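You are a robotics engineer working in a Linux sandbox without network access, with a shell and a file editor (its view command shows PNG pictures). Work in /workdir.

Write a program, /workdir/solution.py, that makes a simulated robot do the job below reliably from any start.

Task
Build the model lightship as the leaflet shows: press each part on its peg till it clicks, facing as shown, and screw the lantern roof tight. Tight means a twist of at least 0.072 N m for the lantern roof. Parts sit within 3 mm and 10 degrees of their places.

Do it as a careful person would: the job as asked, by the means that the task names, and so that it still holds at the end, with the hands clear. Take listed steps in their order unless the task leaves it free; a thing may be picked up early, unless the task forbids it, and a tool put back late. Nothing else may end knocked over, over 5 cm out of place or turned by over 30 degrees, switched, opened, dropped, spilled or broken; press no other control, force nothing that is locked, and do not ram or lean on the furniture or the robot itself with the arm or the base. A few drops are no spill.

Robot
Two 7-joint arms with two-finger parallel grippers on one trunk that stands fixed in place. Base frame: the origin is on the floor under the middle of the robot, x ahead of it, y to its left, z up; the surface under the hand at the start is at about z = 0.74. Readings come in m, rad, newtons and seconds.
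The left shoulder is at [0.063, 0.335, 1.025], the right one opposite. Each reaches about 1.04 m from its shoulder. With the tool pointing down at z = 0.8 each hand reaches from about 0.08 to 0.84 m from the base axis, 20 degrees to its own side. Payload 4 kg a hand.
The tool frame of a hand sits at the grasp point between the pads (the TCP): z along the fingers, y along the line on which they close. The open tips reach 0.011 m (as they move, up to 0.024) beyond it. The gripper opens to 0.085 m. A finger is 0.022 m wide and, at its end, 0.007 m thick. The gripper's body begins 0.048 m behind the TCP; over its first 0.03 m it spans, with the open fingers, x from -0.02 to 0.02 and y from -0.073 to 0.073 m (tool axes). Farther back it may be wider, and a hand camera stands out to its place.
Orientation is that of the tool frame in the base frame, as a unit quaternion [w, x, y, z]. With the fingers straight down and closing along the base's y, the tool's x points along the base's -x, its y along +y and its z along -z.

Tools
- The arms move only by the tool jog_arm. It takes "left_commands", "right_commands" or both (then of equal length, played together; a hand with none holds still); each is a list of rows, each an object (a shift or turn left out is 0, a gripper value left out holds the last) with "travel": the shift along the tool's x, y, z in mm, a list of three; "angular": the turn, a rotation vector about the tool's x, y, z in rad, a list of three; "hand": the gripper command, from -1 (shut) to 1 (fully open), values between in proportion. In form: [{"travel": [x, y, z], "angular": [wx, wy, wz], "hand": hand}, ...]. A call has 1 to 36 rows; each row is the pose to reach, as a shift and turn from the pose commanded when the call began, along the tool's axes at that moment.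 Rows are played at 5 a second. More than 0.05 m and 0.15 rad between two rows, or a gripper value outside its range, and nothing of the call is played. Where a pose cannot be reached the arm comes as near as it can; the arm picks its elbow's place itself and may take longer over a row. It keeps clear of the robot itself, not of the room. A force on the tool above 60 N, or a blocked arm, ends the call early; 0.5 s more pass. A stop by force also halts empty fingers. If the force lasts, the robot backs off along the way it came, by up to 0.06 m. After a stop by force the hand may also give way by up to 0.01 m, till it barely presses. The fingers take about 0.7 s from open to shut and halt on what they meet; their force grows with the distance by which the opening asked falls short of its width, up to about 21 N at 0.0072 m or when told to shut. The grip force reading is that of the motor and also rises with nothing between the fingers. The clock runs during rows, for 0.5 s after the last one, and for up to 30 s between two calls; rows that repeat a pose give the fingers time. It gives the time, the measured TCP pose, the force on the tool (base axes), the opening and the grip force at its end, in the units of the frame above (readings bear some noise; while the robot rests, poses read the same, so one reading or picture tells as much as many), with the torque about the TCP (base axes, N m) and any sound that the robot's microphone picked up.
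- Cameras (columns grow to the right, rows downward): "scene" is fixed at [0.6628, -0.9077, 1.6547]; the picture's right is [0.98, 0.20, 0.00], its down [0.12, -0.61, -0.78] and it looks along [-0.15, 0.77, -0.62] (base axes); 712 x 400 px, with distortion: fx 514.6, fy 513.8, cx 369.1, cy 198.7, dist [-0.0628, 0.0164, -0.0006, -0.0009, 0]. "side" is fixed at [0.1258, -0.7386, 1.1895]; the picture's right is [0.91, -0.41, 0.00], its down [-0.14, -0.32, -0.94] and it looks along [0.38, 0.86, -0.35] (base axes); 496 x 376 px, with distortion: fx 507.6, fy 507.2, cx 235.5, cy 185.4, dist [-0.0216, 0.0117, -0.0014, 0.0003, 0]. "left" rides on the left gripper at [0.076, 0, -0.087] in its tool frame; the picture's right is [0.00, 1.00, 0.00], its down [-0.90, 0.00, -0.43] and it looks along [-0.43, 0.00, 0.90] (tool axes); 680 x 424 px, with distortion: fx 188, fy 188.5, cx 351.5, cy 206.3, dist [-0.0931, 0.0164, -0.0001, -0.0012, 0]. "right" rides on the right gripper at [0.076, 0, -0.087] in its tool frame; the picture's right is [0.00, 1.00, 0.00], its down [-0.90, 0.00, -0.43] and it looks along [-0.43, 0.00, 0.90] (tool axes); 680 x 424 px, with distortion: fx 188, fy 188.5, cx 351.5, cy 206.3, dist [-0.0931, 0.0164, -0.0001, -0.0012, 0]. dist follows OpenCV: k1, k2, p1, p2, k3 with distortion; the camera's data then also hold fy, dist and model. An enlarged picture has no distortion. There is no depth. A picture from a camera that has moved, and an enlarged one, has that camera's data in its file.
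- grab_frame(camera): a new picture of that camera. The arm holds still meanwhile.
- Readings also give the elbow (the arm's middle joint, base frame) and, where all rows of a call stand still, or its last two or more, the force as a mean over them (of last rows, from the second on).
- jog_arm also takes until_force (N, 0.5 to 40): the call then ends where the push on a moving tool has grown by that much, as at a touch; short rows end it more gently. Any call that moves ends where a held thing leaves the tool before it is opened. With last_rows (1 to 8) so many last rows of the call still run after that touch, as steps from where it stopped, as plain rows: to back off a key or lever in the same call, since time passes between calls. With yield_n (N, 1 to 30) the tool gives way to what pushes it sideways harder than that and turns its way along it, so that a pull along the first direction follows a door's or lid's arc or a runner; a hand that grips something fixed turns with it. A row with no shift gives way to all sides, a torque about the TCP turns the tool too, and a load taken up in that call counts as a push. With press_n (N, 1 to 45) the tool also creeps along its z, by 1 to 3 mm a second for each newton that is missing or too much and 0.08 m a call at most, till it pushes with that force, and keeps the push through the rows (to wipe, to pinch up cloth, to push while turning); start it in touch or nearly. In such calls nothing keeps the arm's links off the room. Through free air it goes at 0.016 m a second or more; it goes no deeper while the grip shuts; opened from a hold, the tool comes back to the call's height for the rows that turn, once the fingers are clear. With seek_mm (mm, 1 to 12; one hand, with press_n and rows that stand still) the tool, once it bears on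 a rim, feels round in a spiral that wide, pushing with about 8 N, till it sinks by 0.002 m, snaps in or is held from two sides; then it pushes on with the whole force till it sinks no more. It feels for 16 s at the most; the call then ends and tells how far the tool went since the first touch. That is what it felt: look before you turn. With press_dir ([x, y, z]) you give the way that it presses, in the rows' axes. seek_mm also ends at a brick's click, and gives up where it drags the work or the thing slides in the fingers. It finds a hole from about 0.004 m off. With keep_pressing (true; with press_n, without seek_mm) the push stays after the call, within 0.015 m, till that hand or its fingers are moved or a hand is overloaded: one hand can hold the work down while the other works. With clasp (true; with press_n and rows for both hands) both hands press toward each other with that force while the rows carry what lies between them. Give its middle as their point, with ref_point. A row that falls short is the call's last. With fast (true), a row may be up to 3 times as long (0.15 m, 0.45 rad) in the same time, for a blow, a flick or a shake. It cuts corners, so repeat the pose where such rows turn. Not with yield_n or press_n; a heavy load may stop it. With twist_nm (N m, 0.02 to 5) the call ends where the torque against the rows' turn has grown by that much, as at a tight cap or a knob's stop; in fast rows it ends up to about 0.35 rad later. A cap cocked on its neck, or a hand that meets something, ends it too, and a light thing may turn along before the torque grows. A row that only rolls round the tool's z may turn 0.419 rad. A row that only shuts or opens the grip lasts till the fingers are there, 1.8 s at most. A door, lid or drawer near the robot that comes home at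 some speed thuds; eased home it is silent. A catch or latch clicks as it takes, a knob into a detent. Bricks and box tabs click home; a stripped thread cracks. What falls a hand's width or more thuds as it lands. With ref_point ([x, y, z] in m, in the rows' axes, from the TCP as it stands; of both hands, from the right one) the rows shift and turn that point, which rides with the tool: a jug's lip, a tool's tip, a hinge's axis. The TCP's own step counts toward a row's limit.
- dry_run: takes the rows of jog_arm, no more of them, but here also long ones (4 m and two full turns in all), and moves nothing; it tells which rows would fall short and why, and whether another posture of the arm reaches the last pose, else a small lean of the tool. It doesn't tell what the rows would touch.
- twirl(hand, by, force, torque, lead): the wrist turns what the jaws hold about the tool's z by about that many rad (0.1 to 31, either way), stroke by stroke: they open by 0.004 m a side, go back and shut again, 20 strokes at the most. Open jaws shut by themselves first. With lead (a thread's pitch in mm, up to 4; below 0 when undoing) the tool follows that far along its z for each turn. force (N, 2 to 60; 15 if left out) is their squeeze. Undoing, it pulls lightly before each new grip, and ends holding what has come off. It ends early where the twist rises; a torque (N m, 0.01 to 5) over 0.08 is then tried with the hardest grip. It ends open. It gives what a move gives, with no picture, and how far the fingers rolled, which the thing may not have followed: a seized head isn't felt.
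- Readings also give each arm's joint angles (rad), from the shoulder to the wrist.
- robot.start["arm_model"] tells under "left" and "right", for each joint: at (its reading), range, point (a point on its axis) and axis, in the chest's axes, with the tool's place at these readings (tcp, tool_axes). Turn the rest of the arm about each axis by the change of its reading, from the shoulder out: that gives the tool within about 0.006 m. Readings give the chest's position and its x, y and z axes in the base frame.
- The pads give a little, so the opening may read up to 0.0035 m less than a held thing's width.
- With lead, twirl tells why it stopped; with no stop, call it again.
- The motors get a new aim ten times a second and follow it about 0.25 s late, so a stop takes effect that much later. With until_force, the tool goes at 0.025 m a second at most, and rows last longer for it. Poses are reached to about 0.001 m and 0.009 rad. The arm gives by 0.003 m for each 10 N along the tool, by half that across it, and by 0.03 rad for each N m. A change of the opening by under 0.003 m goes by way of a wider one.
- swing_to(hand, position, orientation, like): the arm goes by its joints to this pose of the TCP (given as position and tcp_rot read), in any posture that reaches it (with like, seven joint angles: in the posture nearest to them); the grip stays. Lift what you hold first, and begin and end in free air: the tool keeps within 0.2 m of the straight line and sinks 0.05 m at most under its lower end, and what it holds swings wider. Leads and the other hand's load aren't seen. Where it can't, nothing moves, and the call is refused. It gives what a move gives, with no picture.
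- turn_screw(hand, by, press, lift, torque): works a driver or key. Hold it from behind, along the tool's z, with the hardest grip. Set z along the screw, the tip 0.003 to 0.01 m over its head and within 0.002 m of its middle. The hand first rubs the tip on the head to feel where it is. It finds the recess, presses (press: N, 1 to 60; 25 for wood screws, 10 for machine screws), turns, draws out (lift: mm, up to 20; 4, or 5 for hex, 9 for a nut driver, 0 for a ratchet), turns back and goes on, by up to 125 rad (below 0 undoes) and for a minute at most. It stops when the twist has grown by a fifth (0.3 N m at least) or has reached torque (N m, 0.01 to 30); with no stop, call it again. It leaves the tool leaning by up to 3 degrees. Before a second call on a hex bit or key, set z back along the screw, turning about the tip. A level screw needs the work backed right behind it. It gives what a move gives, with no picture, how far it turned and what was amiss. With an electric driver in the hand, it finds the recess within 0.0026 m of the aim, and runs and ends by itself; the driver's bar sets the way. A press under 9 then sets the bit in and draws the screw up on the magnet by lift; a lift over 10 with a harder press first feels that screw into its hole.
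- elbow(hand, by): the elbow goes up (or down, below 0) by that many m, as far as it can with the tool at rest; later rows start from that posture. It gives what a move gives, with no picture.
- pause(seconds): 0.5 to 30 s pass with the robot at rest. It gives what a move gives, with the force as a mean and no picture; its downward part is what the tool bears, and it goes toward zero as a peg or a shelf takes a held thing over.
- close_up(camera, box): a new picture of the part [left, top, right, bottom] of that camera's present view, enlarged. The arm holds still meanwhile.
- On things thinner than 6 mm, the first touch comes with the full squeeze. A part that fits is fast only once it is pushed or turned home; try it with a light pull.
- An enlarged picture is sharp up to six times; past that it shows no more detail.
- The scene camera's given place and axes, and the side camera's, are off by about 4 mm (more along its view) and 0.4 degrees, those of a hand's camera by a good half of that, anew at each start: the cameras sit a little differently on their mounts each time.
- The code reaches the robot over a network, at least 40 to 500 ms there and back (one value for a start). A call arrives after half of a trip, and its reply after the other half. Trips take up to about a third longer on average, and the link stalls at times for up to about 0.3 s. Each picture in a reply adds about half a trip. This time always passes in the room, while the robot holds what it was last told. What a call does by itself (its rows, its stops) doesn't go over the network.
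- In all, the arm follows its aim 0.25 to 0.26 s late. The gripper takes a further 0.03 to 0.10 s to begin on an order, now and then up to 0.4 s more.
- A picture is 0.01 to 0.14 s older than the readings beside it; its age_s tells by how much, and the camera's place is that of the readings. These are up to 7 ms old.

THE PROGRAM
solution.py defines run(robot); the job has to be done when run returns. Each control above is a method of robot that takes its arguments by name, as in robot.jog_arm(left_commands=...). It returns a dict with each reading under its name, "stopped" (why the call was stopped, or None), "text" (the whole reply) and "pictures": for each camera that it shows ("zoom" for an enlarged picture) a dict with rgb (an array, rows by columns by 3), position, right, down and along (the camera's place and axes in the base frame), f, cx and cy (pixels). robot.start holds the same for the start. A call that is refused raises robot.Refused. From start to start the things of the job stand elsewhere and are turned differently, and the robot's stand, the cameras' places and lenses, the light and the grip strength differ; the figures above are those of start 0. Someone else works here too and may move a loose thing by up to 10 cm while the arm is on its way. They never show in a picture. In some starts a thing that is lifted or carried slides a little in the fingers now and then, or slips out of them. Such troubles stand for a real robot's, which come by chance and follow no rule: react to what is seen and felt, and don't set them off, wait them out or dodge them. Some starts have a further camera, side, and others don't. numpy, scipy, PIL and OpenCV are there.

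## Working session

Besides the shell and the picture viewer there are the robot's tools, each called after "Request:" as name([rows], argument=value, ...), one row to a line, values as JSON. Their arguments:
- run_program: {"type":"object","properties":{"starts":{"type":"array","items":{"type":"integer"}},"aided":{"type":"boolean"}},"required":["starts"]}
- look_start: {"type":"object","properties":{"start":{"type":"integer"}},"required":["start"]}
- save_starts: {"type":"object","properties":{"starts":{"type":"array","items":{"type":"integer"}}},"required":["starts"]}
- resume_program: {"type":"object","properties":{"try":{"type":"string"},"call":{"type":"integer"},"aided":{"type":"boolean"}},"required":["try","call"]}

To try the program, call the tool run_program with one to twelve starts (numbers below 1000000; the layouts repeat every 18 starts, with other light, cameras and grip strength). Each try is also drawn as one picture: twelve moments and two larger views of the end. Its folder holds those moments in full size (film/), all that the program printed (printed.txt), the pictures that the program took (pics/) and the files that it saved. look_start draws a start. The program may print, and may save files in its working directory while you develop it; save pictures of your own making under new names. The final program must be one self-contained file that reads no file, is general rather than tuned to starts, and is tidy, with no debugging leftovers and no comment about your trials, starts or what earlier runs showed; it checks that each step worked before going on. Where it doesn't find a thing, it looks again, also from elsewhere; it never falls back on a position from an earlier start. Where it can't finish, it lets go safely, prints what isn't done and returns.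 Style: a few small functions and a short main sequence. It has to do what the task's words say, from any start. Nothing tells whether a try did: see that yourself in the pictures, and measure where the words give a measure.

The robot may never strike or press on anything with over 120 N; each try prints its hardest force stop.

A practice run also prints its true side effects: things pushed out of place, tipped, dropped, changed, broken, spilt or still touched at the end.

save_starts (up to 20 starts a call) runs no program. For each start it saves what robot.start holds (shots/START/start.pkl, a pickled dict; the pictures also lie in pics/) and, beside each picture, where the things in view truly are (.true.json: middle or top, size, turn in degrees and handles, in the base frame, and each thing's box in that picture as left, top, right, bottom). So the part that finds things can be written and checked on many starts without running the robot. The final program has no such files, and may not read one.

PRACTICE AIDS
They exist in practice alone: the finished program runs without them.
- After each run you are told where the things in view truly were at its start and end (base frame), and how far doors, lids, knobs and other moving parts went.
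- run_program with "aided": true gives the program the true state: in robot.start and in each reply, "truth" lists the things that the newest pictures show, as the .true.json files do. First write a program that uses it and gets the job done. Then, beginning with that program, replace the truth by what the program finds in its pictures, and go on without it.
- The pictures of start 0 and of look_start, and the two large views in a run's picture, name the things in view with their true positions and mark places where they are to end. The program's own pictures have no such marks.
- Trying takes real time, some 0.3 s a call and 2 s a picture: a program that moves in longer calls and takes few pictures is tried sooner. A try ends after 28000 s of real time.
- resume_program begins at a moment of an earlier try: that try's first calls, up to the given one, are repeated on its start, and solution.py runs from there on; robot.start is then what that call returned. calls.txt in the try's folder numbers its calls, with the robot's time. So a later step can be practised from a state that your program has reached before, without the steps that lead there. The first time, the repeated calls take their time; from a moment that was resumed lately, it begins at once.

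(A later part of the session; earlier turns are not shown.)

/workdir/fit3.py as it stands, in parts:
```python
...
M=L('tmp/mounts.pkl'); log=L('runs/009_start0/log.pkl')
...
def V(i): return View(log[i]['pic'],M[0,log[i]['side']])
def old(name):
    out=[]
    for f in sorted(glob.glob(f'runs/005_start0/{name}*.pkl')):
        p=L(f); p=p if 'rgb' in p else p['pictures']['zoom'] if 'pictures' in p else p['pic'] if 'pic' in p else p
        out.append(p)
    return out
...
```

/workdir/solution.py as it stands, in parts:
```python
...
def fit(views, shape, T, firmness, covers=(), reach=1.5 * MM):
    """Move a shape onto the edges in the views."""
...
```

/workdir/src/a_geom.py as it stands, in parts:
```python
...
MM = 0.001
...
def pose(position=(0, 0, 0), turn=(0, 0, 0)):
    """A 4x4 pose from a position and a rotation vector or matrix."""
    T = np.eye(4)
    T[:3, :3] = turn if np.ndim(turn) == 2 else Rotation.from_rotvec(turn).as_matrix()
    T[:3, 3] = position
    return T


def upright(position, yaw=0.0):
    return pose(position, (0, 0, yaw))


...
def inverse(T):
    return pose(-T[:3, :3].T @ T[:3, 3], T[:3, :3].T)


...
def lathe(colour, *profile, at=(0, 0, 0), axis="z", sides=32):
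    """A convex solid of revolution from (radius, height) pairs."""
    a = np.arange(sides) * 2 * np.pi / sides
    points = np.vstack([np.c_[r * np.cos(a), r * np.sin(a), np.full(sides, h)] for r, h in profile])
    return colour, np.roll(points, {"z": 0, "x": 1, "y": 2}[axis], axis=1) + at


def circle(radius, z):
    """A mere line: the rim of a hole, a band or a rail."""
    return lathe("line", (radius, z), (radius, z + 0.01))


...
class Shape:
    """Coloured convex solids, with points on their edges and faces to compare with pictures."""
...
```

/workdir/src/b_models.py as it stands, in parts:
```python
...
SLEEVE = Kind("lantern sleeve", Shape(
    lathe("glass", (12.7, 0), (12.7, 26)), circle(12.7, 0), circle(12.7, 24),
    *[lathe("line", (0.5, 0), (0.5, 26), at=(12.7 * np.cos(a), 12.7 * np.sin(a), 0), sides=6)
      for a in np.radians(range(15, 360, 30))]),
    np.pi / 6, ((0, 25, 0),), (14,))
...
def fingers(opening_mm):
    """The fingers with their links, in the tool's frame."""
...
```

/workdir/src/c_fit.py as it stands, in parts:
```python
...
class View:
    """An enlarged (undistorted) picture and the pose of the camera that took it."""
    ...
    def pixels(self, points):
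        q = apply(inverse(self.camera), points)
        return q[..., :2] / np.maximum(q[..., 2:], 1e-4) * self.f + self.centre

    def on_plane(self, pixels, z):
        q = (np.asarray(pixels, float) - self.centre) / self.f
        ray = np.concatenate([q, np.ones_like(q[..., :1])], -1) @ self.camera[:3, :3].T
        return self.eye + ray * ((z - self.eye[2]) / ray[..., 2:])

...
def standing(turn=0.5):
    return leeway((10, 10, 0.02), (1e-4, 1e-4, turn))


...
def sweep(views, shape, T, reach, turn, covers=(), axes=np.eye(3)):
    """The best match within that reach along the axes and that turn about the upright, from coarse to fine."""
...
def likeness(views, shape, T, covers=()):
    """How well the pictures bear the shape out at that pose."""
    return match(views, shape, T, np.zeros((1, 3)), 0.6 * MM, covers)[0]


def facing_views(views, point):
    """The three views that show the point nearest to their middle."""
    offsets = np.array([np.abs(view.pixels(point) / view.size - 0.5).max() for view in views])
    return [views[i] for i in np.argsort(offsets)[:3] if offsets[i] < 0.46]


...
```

View /workdir/v/t.png

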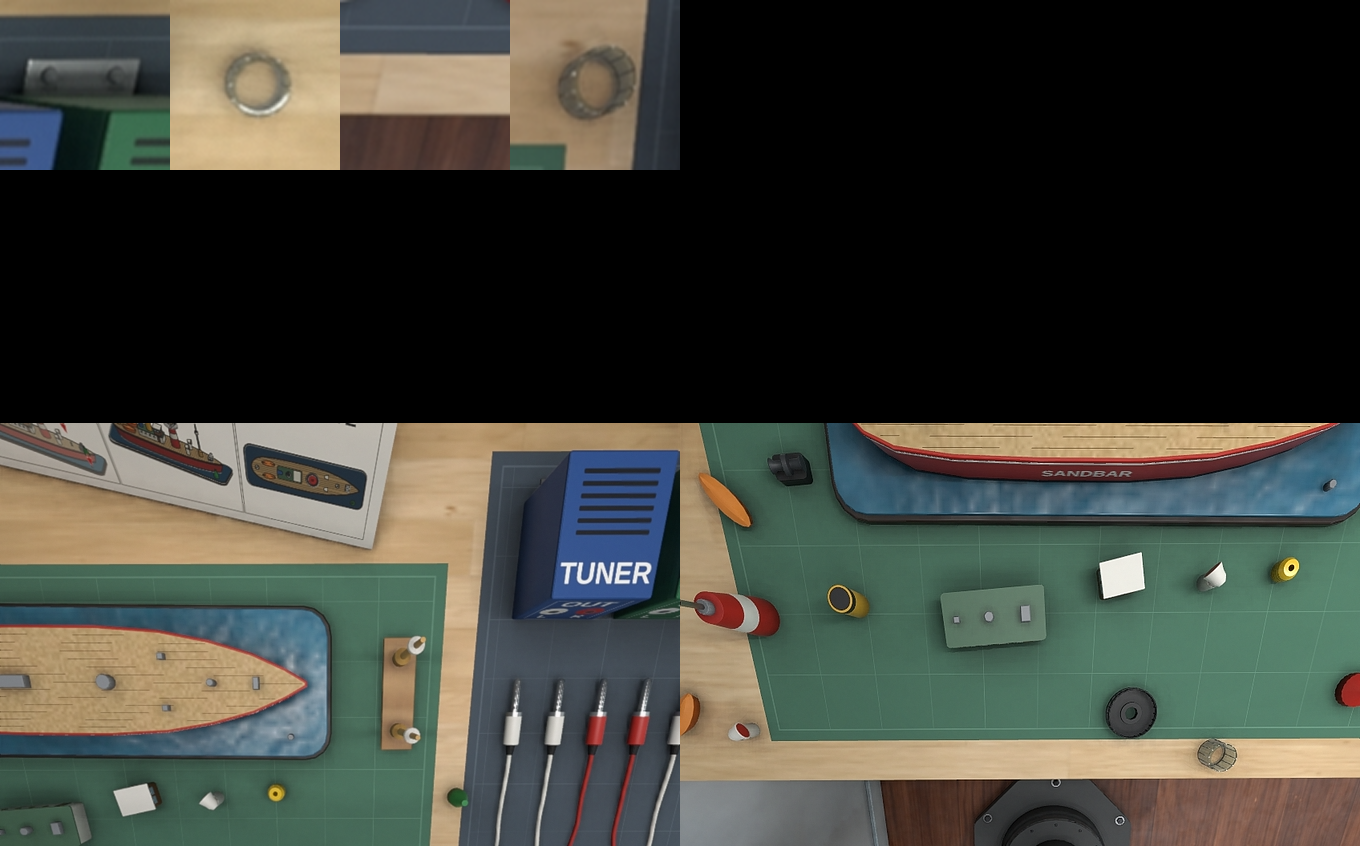

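```bash
cd /workdir && cat > tmp/l.py <<'E'
from fit3 import *
poses=L('tmp/poses.pkl')
A=Shape(lathe("glass",(12.7,0),(12.7,26)),circle(12.7,0),circle(12.7,24))
B=Shape(lathe("glass",(12.7,0),(12.7,26)),circle(10.7,0),circle(10.7,26))
C=Shape(lathe("glass",(12.7,0),(12.7,26)),circle(12.7,24),circle(12.7,2),circle(10.7,0))
E=Shape(lathe("glass",(12.7,0),(12.7,26)),circle(10.7,0))
vs=[V(72)]+[View(p,M[0,'right']) for p in old('lantern_sleeve')][:4]
T0=upright((.4035,.0232,.74),np.radians(-110.6+15))
for n,sh in zip('RABCE',(SLEEVE.shape,A,B,C,E)):
    Ts=[fit([v],sh,sweep([v],sh,T0@pose((.001,.001,0)),(.005,.005),0),standing(1e-4),reach=MM) for v in vs]
    print(n,[(T-T0)[:2,3].__mul__(1e3).round(1).tolist() for T in Ts],[round(float(likeness([v],sh,T)),2) for v,T in zip(vs,Ts)])
    o=[]
    for i,side in ((73,0),(74,0)):
        e=log[i]; cov=[(fingers(25),e['tool'])]; P=pose(e['fit'][:3,3])
        T=fit([V(i)],sh,sweep([V(i)],sh,P,(.004,.004),.26 if n=='R' else 0,cov),standing(.1),cov,MM); o.append((inverse(e['tool'])@T)[:3,3].__mul__(1e3).round(1).tolist())
    print('  held',o)
    o=[]
    for s in (0,2,4,5,11,13,16):
        f=[View(e['pic'],M[s,e['side']]) for e in D(s)['log'] if e['tag']=='survey']; T=[T for n,T in poses[s] if 'sleeve' in n][0]; f=facing_views(f,T[:3,3])
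        o.append(round(float(likeness(f,sh,sweep(f,sh,T,(.003,.003),.26 if n=='R' else 0))),2))
    print('  survey',o)
vs=[View(e['pic'],M[3,e['side']]) for e in D(3)['log'] if e['tag']=='survey']
P=vs[10].on_plane([457,373],.75); print(P,len(facing_views(vs,P)),[np.round(v.pixels(P)) for v in vs[8:]]); print(vs[10].chroma[373,457],vs[10].chroma[370,454])
E
PYTHONPATH=$PYTHONPATH:. python tmp/l.py
```

```text
('left', array([-1.36, -1.27, -0.23]), array([-1. ,  1.9, -1. ])) ('right', array([-1.84, -0.89, -6.95]), array([ 0.3, -0.3,  2.1])) [array([ 0.01,  0.48, -3.7 ])]
R [[-0.0, -0.1], [-4.2, -6.0], [-4.0, -6.0], [0.4, 0.8], [0.4, 0.5]] [0.51, 0.0, 0.05, 0.51, 0.51]
  held [[0.2, -0.6, 39.5], [-1.4, 0.0, 39.5]]
  survey [0.3, 0.36, 0.25, 0.34, 0.14, 0.22, 0.37]
A [[-0.3, -0.3], [-4.2, -6.0], [-4.1, -5.8], [0.0, 0.5], [0.0, 0.3]] [0.58, 0.0, 0.05, 0.6, 0.64]
  held [[0.1, -0.4, 39.5], [-0.5, -0.9, 39.5]]
  survey [0.42, 0.54, 0.33, 0.48, 0.21, 0.32, 0.55]
B [[-0.0, -0.1], [-4.1, -6.0], [-4.3, -5.9], [0.4, 0.8], [0.4, 0.6]] [0.46, 0.0, 0.05, 0.49, 0.55]
  held [[-0.3, -0.4, 39.5], [1.7, 0.2, 39.5]]
  survey [0.39, 0.51, 0.31, 0.4, 0.22, 0.35, 0.48]
C [[0.3, -0.6], [-4.1, -6.0], [-4.0, -5.8], [-0.3, 0.6], [0.4, 1.1]] [0.52, 0.0, 0.05, 0.51, 0.58]
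  held [[0.1, -0.3, 39.5], [-0.1, 0.4, 39.5]]
  survey [0.39, 0.5, 0.29, 0.43, 0.21, 0.32, 0.5]
E [[-0.3, -0.3], [-4.2, -6.1], [-4.1, -5.8], [-0.1, 0.7], [0.4, 0.6]] [0.48, 0.0, 0.06, 0.52, 0.52]
  held [[0.2, -0.5, 39.5], [1.3, -0.2, 39.5]]
  survey [0.38, 0.49, 0.29, 0.43, 0.21, 0.32, 0.5]
[ 0.58  -0.302  0.75 ] 2 [array([ 531., -178.]), array([481., 151.]), array([457., 373.]), array([451., 569.])]
[-0.701  0.249  4.061] [-0.608  0.284  4.036]
```

```bash
cd /workdir && ls -la && ls src tmp runs && wc -l src/*.py *.py
```

```text
total 164
drwxr-xr-x  9 agent agent  4096 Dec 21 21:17 .
drwxr-xr-x 22 root  root   4096 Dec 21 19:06 ..
-rw-r--r--  1 agent agent  2780 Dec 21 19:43 ba.py
-rw-r--r--  1 agent agent  1738 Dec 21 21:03 colours.py
-rw-r--r--  1 agent agent  2069 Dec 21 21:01 dev.py
-rw-r--r--  1 agent agent  8145 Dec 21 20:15 exp1.py
-rw-r--r--  1 agent agent  2089 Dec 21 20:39 exp2.py
-rw-r--r--  1 agent agent  2029 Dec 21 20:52 exp3.py
-rw-r--r--  1 agent agent  1720 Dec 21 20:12 fake.py
-rw-r--r--  1 agent agent  2225 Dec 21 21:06 fit3.py
-rw-r--r--  1 agent agent   872 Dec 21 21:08 fit3b.py
-rw-r--r--  1 agent agent  1830 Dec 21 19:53 fithull.py
-rw-r--r--  1 agent agent  2089 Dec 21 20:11 fithull2.py
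-rw-r--r--  1 agent agent  4068 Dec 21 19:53 fitparts.py
-rw-r--r--  1 agent agent  1096 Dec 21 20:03 lay.py
-rw-r--r--  1 agent agent  4628 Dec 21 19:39 lib0.py
-rw-r--r--  1 agent agent   535 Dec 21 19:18 mont.py
-rw-r--r--  1 agent agent  2297 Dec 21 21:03 pads.py
-rw-r--r--  1 agent agent  2772 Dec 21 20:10 pfit.py
drwxr-xr-x  2 agent agent  4096 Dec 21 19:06 pics
-rw-r--r--  1 agent agent   114 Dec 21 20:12 runfake.py
drwxr-xr-x 32 agent agent  4096 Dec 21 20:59 runs
-rw-r--r--  1 agent agent   479 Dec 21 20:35 short.sh
drwxr-xr-x 20 agent agent  4096 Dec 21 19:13 shots
-rw-r--r--  1 agent agent 33920 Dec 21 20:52 solution.py
drwxr-xr-x  2 agent agent  4096 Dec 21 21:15 src
drwxr-xr-x  3 agent agent  4096 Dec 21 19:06 start0
-rw-r--r--  1 agent agent  1137 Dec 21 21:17 tground.py
drwxr-xr-x  2 agent agent  4096 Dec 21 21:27 tmp
-rw-r--r--  1 agent agent  1542 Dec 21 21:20 tsearch.py
drwxr-xr-x  2 agent agent  4096 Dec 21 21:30 v
runs:
002_start0
003_start0
004_start0
005_start0
006_start0
006_start15
006_start6
007_start0
007_start14
008_start0
009_start0
010_start0
011_start0
011_start1
011_start2
011_start3
011_start4
011_start5
011_start6
011_start7
011_start8
012_start10
012_start11
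012_start12
012_start13
012_start14
012_start15
012_start16
012_start17
012_start9

src:
a_geom.py
b_models.py
c_fit.py
d_hand.py
e_scene.py
f_plan.py

tmp:
a.txt
b.txt
colrows.pkl
data.pkl
found0.pkl
found1.pkl
found16.pkl
found2.pkl
found3.pkl
found4.pkl
found6.pkl
found8.pkl
l.py
log.pkl
mounts.pkl
pad0.pkl
pads.py
poses.pkl
   171 src/a_geom.py
   132 src/b_models.py
   257 src/c_fit.py
   102 src/d_hand.py
    87 src/e_scene.py
    83 src/f_plan.py
    51 ba.py
    34 colours.py
    36 dev.py
   107 exp1.py
    43 exp2.py
    36 exp3.py
    29 fake.py
    34 fit3.py
    14 fit3b.py
    20 fithull.py
    21 fithull2.py
    35 fitparts.py
    21 lay.py
    85 lib0.py
    11 mont.py
    38 pads.py
    44 pfit.py
     3 runfake.py
   702 solution.py
    19 tground.py
    21 tsearch.py
  2236 total
```

```bash
cd /workdir && cat src/a_geom.py src/b_models.py
```

```text
from dataclasses import dataclass
from functools import lru_cache
from itertools import product
from operator import attrgetter, itemgetter

import cv2
import numpy as np
from scipy.spatial import ConvexHull
from scipy.spatial.transform import Rotation

MM = 0.001
TABLE = 0.74


# ---------------------------------------------------------------- poses

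def pose(position=(0, 0, 0), turn=(0, 0, 0)):
    """A 4x4 pose from a position and a rotation vector or matrix."""
    T = np.eye(4)
    T[:3, :3] = turn if np.ndim(turn) == 2 else Rotation.from_rotvec(turn).as_matrix()
    T[:3, 3] = position
    return T


def upright(position, yaw=0.0):
    return pose(position, (0, 0, yaw))


def apply(T, points):
    return np.asarray(points) @ T[:3, :3].T + T[:3, 3]


def inverse(T):
    return pose(-T[:3, :3].T @ T[:3, 3], T[:3, :3].T)


def rotvec(T):
    return Rotation.from_matrix(T[:3, :3]).as_rotvec()


def yaw_of(T):
    return np.arctan2(T[1, 0], T[0, 0])


def lean_of(T):
    return np.arccos(np.clip(T[2, 2], -1, 1))


def wrap(angle, period=2 * np.pi):
    return (angle + period / 2) % period - period / 2


def nudged(T, step):
    """T shifted by step[:3] and turned about its own origin by step[3:] (base axes)."""
    return pose(T[:3, 3] + step[:3], pose(turn=step[3:])[:3, :3] @ T[:3, :3])


# ---------------------------------------------------------------- shapes (sizes in mm)

def lathe(colour, *profile, at=(0, 0, 0), axis="z", sides=32):
    """A convex solid of revolution from (radius, height) pairs."""
    a = np.arange(sides) * 2 * np.pi / sides
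    points = np.vstack([np.c_[r * np.cos(a), r * np.sin(a), np.full(sides, h)] for r, h in profile])
    return colour, np.roll(points, {"z": 0, "x": 1, "y": 2}[axis], axis=1) + at


def circle(radius, z):
    """A mere line: the rim of a hole, a band or a rail."""
    return lathe("line", (radius, z), (radius, z + 0.01))


def block(colour, length, width, low, high, at=(0, 0), corner=0.0, bevel=0.0):
    """A box with rounded upright corners and a bevelled top."""
    a = np.concatenate([np.linspace(0, np.pi / 2, 5) + k * np.pi / 2 for k in range(4)])
    signs = np.repeat([[1, 1], [-1, 1], [-1, -1], [1, -1]], 5, axis=0)
    rings = [np.c_[signs * (np.array([length, width]) / 2 - corner - inset) + corner * np.c_[np.cos(a), np.sin(a)] + at,
                   np.full(20, z)] for inset, z in ((0, low), (0, high - bevel), (bevel, high))]
    return colour, np.vstack(rings)


def slab(colour, *layers):
    """A convex solid through (half outline, height) layers, mirrored about its long axis."""
    return colour, np.array([(x, side * y, z) for outline, z in layers for x, y in outline for side in (1, -1)], float)


def shifted(solids, offset):
    return [(colour, points + offset) for colour, points in solids]


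def thinned(rows, most):
    return rows if len(rows) <= most else rows[np.linspace(0, len(rows) - 1, most).astype(int)]


class Shape:
    """Coloured convex solids, with points on their edges and faces to compare with pictures."""

    def __init__(self, *solids):
        hulls = [ConvexHull(points * MM) for _, points in solids]
        painted = [(colour, self.skin_points(hull)) for hull, (colour, _) in zip(hulls, solids) if colour != "line"]
        self.solids = solids
        self.colours = sorted({colour for colour, _ in solids})
        self.edges = np.vstack([self.edge_points(hull) for hull in hulls])
        self.skin = np.vstack([np.c_[skin, np.full(len(skin), self.colours.index(colour))]
                               [(colour != "glass") | (np.abs(skin[:, 5]) < 0.5)] for colour, skin in painted])
        self.opaque = [(np.unique(hull.equations.round(7), axis=0), hull.min_bound, hull.max_bound)
                       for hull, (colour, _) in zip(hulls, solids) if colour not in ("glass", "line")]
        corners = np.vstack([hull.points for hull in hulls])
        self.outer = ConvexHull(corners)
        self.corners = corners[self.outer.vertices]
        self.low, self.high = corners.min(0), corners.max(0)
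        self.middle, self.radius = (self.low + self.high) / 2, np.linalg.norm(self.high - self.low) / 2
        self.spread = np.linalg.norm(corners[:, :2], axis=1).max()

    @staticmethod
    def edge_points(hull):
        """Rows of point, direction, the normals of the two faces that meet there, and a lot number."""
        face, corner = np.nonzero(hull.neighbors > np.arange(len(hull.neighbors))[:, None])
        normals = np.c_[hull.equations[face, :3], hull.equations[hull.neighbors[face, corner], :3]]
        a, b = (hull.points[hull.simplices[face, (corner + k) % 3]] for k in (1, 2))
        length = np.linalg.norm(b - a, axis=1)
        counts = np.ceil(length / MM).astype(int) * (np.sum(normals[:, :3] * normals[:, 3:], axis=1) < 0.9999)
        i = np.repeat(np.arange(len(counts)), counts)
        share = (np.arange(len(i)) - (counts.cumsum() - counts)[i] + 0.5) / counts[i]
        lots = np.arange(len(i)) * 0.618 % 1 * MM * counts[i] / length[i]
        return np.c_[a[i] + (b - a)[i] * share[:, None], (b - a)[i] / length[i, None], normals[i], lots]

    @staticmethod
    def skin_points(hull):
        """Rows of point and normal, spread evenly over the faces."""
        corners = hull.points[hull.simplices]
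        areas = np.linalg.norm(np.cross(corners[:, 1] - corners[:, 0], corners[:, 2] - corners[:, 0]), axis=1).cumsum()
        count = int(np.clip(areas[-1] / 2 / (2 * MM) ** 2, 8, 6000))
        faces = np.searchsorted(areas, (np.arange(count) + 0.5) / count * areas[-1])
        shares = np.random.default_rng(0).dirichlet([1, 1, 1], count)
        return np.c_[np.einsum("nk,nkj->nj", shares, corners[faces]), hull.equations[faces, :3]]

    def hides(self, points, eye, grow=-0.2 * MM):
        """Which points lie in or behind this shape as seen from the eye (all in its own frame)."""
        hidden = np.zeros(len(points), bool)
        sight = eye - points + 1e-9
        for planes, low, high in self.opaque:
            ends = (low - MM - points) / sight, (high + MM - points) / sight
            near = np.flatnonzero(~hidden & (np.maximum(np.minimum(*ends).max(1), 0) < np.maximum(*ends).min(1)))
            rate = sight[near] @ planes[:, :3].T + 1e-12
            way = (grow - points[near] @ planes[:, :3].T - planes[:, 3]) / rate
            hidden[near] = np.where(rate < 0, way, 0).max(1).clip(0) < np.where(rate > 0, way, 1).min(1).clip(None, 1)
        return hidden

    def gap(self, points):
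        """How near the points (in its own frame) come to this shape; below zero inside it."""
        gaps = [(points @ planes[:, :3].T + planes[:, 3]).max(1).min(initial=1.0) for planes, _, _ in self.opaque]
        return min(gaps)

    def encloses(self, points, margin):
        return (points @ self.outer.equations[:, :3].T + self.outer.equations[:, 3]).max(-1) < margin

    def outline(self, eye):
        """Points and directions on the outline and the sharp edges that face the eye."""
        e = self.edges
        sight = eye - e[:, :3]
        front = [np.einsum("ij,ij->i", sight, e[:, k:k + 3]) > 0 for k in (6, 9)]
        sharp = np.einsum("ij,ij->i", e[:, 6:9], e[:, 9:12]) < 0.6
        e = e[(front[0] != front[1]) | (front[0] & sharp)]
        sight = eye - e[:, :3]
        return e[np.linalg.norm(np.cross(sight, e[:, 3:6]), axis=1) > e[:, 12] * np.linalg.norm(sight, axis=1), :6]

    def faces(self, eye):
        """Skin points that face the eye, about evenly spread in its picture."""
        sight = eye - self.skin[:, :3]
        facing = np.einsum("ij,ij->i", sight, self.skin[:, 3:6]) / np.linalg.norm(sight, axis=1)
        return self.skin[facing > 0.1 + 0.8 * (np.arange(len(facing)) * 0.618 % 1)]


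# ---------------------------------------------------------------- the kit and the gripper (sizes in mm)

def round_peg(radius, low, high, x, y=0):
    return lathe("grey", (radius, low), (radius, high - 0.8), (radius - 0.7, high), at=(x, y, 0), sides=16)


def flat_peg(length, width, low, high, x, y=0):
    return block("grey", length, width, low, high, at=(x, y), bevel=0.7)


def cowl(colour, *profile):
    return lathe(colour, *profile, axis="x", at=(0, 0, 25.55))


SHEER = np.c_[[-188.7, -183.7, -170.6, -150, -110, -50, 20, 70, 110, 145, 172, 189],
              [6.05, 17, 29.1, 37.1, 41.5, 42.9, 43, 39.9, 32.8, 23.2, 11.5, 2]]
DECK = np.c_[[-186.7, -182, -169.5, -149.5, -109.9, -50, 19.9, 69.8, 109.6, 144.3, 171.1, 187],
             [5.6, 15.8, 27.4, 35.1, 39.5, 40.9, 41, 37.9, 30.8, 21.3, 9.7, 0.9]]
HULL = Shape(
    block("black", 420.3, 134.4, 0, 10.5, corner=24.6, bevel=1.5), block("sea", 412.7, 126.3, 10, 13.8, corner=22),
    slab("red", (SHEER * [0.94, 0.84], 11), (SHEER, 49.9)), slab("wood", (DECK, 48), (DECK, 50)),
    round_peg(2.93, 50, 61.7, -168.7), round_peg(2.93, 50, 61.7, 111.2), round_peg(5.5, 50, 60.8, 24.5),
    round_peg(2.8, 13.8, 21.2, 170.7, -44.6), flat_peg(30, 9.8, 50, 57.8, -56), flat_peg(4.6, 9.3, 50, 56.7, 146.8),
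    *[flat_peg(13.4, 4, 50, 55.3, -128.6, side * 19.9) for side in (1, -1)],
    *[flat_peg(4.4, 4.4, 50, 57.2, 71.8, side * 20.2) for side in (1, -1)])
LEAFLET = Shape(slab("white", ([(0, 215), (196, 215)], 0), ([(0, 215)], 3), ([(150, 215), (154, 215)], 265)))
RACK = Shape(block("wood", 90, 26, 0, 6))
BOAT = np.array([(end * x, y) for end in (1, -1) for x, y in ((22.4, 1.3), (19.1, 4.2), (12.3, 6.6), (4.5, 7.8))])


@dataclass(frozen=True, eq=False)
class Kind:
    """A kind of part: its shape, the turn after which it looks alike (0 if round), and how to hold it.

    A grip is the direction in which the fingers close, the width there and the grip's middle along it.
    The finger tips go as low as the first of the heights that is free.
    """
    name: str
    shape: Shape
    period: float
    grips: tuple
    heights: tuple


WINDLASS = Kind("windlass", Shape(
    block("black", 16, 24, 0, 10.4, corner=3),
    lathe("black", (5, -2.6), (6, -1.6), (6, 1.6), (5, 2.6), axis="y", at=(0, 0, 14.1)),
    lathe("black", (3.1, -11), (3.1, 11), axis="y", at=(0, 0, 14.1)),
    *[lathe("black", (1.2, end * 5.6), (5, end * 12), axis="y", at=(0, 0, 14.1)) for end in (1, -1)]),
    np.pi, ((0, 16, 0), (90, 24, 0)), (3,))
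DECKHOUSE = Kind("deckhouse", Shape(
    block("white", 84, 40, 0, 21, corner=3), block("sage", 83.6, 39.6, 20, 22, corner=3),
    flat_peg(4.4, 4.4, 21, 28.3, -29.3), round_peg(3.75, 21, 29.7, -4), flat_peg(8, 10.5, 21, 29.3, 25)),
    2 * np.pi, ((90, 40, 0),), (4,))
VENTILATOR = Kind("ventilator", Shape(
    lathe("white", (6.5, 0), (6.5, 21.7)), cowl("white", (3, -6.45), (5.45, -3), (6.2, 1.4), (5.2, 6.1)),
    cowl("white", (4.4, -4.3), (8, 7.1))),
    2 * np.pi, ((0, 13.6, 0.3), (90, 16, 0)), (11,))
LIFEBOAT = Kind("lifeboat", Shape(
    slab("orange", (BOAT * [0.76, 0.8], 0), (BOAT, 12.5), (BOAT * [0.82, 0.3], 15))),
    np.pi, ((90, 15.6, 0),), (3,))
HORN = Kind("fog horn", Shape(
    lathe("blue", (6.5, 0), (6.5, 21.2)), cowl("blue", (3, 6.5), (5.5, 3), (6, -6.1), (5, -11)),
    cowl("blue", (3.1, -0.2), (8.9, -12))),
    2 * np.pi, ((0, 18.5, -2.75), (90, 17.8, 0)), (11,))
FUNNEL = Kind("funnel", Shape(
    lathe("yellow", (9.5, 0), (9.5, 42)), lathe("black", (9.52, 33.5), (9.52, 41.7)),
    lathe("black", (8, 41), (8, 42.1))),
    0, ((0, 19, 0),), (16, 24))
WHEELHOUSE = Kind("wheelhouse", Shape(
    block("brown", 23, 31, 0, 21, corner=2), block("white", 26, 34, 20, 22, corner=1)),
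    np.pi, ((90, 34, 0), (0, 26, 0)), (4,))
TOWER = Kind("light tower", Shape(
    lathe("red", (15.3, 0), (10.3, 69)), lathe("white", (13.35, 28), (11.97, 47)),
    lathe("grey", (4.85, 68), (4.85, 76)), lathe("grey", (1.95, 75), (1.95, 107))),
    0, ((0, 24.5, 0),), (40, 52))
GALLERY = Kind("railed gallery", Shape(
    lathe("black", (23, 0), (23, 3.8)), lathe("black", (10, 3), (10, 6.5)), circle(5.6, 6.5), circle(23, 11.2)),
    0, ((0, 46, 0),), (2,))
LENS = Kind("beacon lens", Shape(
    lathe("yellow", (6, 0), (7.9, 4), (7.9, 15), (6, 19)), lathe("black", (2.3, 18), (2.3, 19.1))),
    0, ((0, 15.6, 0),), (9,))
SLEEVE = Kind("lantern sleeve", Shape(
    lathe("glass", (12.7, 0), (12.7, 26)), circle(12.7, 0), circle(12.7, 24),
    *[lathe("line", (0.5, 0), (0.5, 26), at=(12.7 * np.cos(a), 12.7 * np.sin(a), 0), sides=6)
      for a in np.radians(range(15, 360, 30))]),
    np.pi / 6, ((0, 25, 0),), (14,))
ROOF = Kind("lantern roof", Shape(
    lathe("red", (14.8, 0), (14.8, 9.1), (4, 19.2)), lathe("red", (4, 18), (2.9, 24))),
    0, ((0, 29.6, 0),), (2,))
BUOY = Kind("buoy", Shape(
    lathe("green", (9, 0), (9, 10.7), (3, 27.6)), lathe("green", (2.9, 26), (2.9, 31.7))),
    0, ((0, 18, 0),), (3,))
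MAST = Kind("mast", Shape(
    lathe("tan", (7, 0), (7, 17.6)), lathe("tan", (3.2, 17), (1.85, 107.7)), lathe("white", (6, 77.6), (6, 83.7))),
    0, ((0, 12, 0),), (66,))

# The leaflet's steps: a part, where its foot ends in the hull's frame, and how far the peg stands out there.
STEPS = [
    (WINDLASS, (146.8, 0, 50), 6.7), (DECKHOUSE, (-56, 0, 50), 7.8),
    (VENTILATOR, (71.8, 20.2, 50), 7.2), (VENTILATOR, (71.8, -20.2, 50), 7.2),
    (LIFEBOAT, (-128.6, 19.9, 50), 5.3), (LIFEBOAT, (-128.6, -19.9, 50), 5.3),
    (HORN, (-85.3, 0, 72), 6.3), (FUNNEL, (-60, 0, 72), 7.7), (WHEELHOUSE, (-31, 0, 72), 7.3),
    (TOWER, (24.5, 0, 50), 10.8), (GALLERY, (24.5, 0, 119), 38), (LENS, (24.5, 0, 126), 31),
    (SLEEVE, (24.5, 0, 122), 35), (ROOF, (24.5, 0, 146), 11),
    (BUOY, (170.7, -44.6, 13.8), 7.4), (MAST, (-168.7, 0, 50), 11.7), (MAST, (111.2, 0, 50), 11.7)]


def tip_of(opening):
    """How far the finger tips reach beyond the TCP at this opening."""
    return np.sqrt(0.0571 ** 2 - (opening / 2 - 0.0049) ** 2) - 0.032


@lru_cache(maxsize=None)
def fingers(opening_mm):
    """The fingers with their links, in the tool's frame."""
    w, tip = opening_mm / 2, tip_of(opening_mm * MM) / MM
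    pad = (w, tip), (w + 8, tip), (w + 8, tip - 38), (w, tip - 38)
    knuckle = (w + 5, tip - 17), (w + 14, tip - 24), (w + 32, tip - 47), (w + 32, tip - 57), (w + 2, tip - 50)
    links = (w + 2, tip - 42), (w + 14, tip - 40), (w + 32, tip - 50), (70, -90), (25, -90), (7, -77)
    return Shape(*[("black", np.array([(x, side * y, z) for x in (half, -half) for y, z in outline]))
                   for half, outline in ((11, pad), (13.5, knuckle), (19.5, links)) for side in (1, -1)])


PAD = [(side * (6 + 4.9 * np.cos(a)), 6 + 4.9 * np.sin(a)) for side in (1, -1) for a in np.linspace(0, np.pi / 2, 7)]
OPEN_PADS = Shape(*[("black", np.array([(x, side * y, z) for x, z in PAD + [(10.9, -26.4), (-10.9, -26.4)] for y in ys]))
                    for side in (1, -1) for ys in ((42.6, 44.1), (42.6, 49.25))])
WRIST = Shape(block("black", 62, 76, -150, -63, corner=15), lathe("white", (47, -360), (47, -125), sides=12),
              block("black", 38, 34, -125, -80, at=(82, 0)), block("black", 125, 40, -135, -108, at=(2, 0)),
              block("black", 30, 40, -135, -82, at=(-47, 0)), block("white", 60, 96, -170, -128, at=(56, 0)))
```

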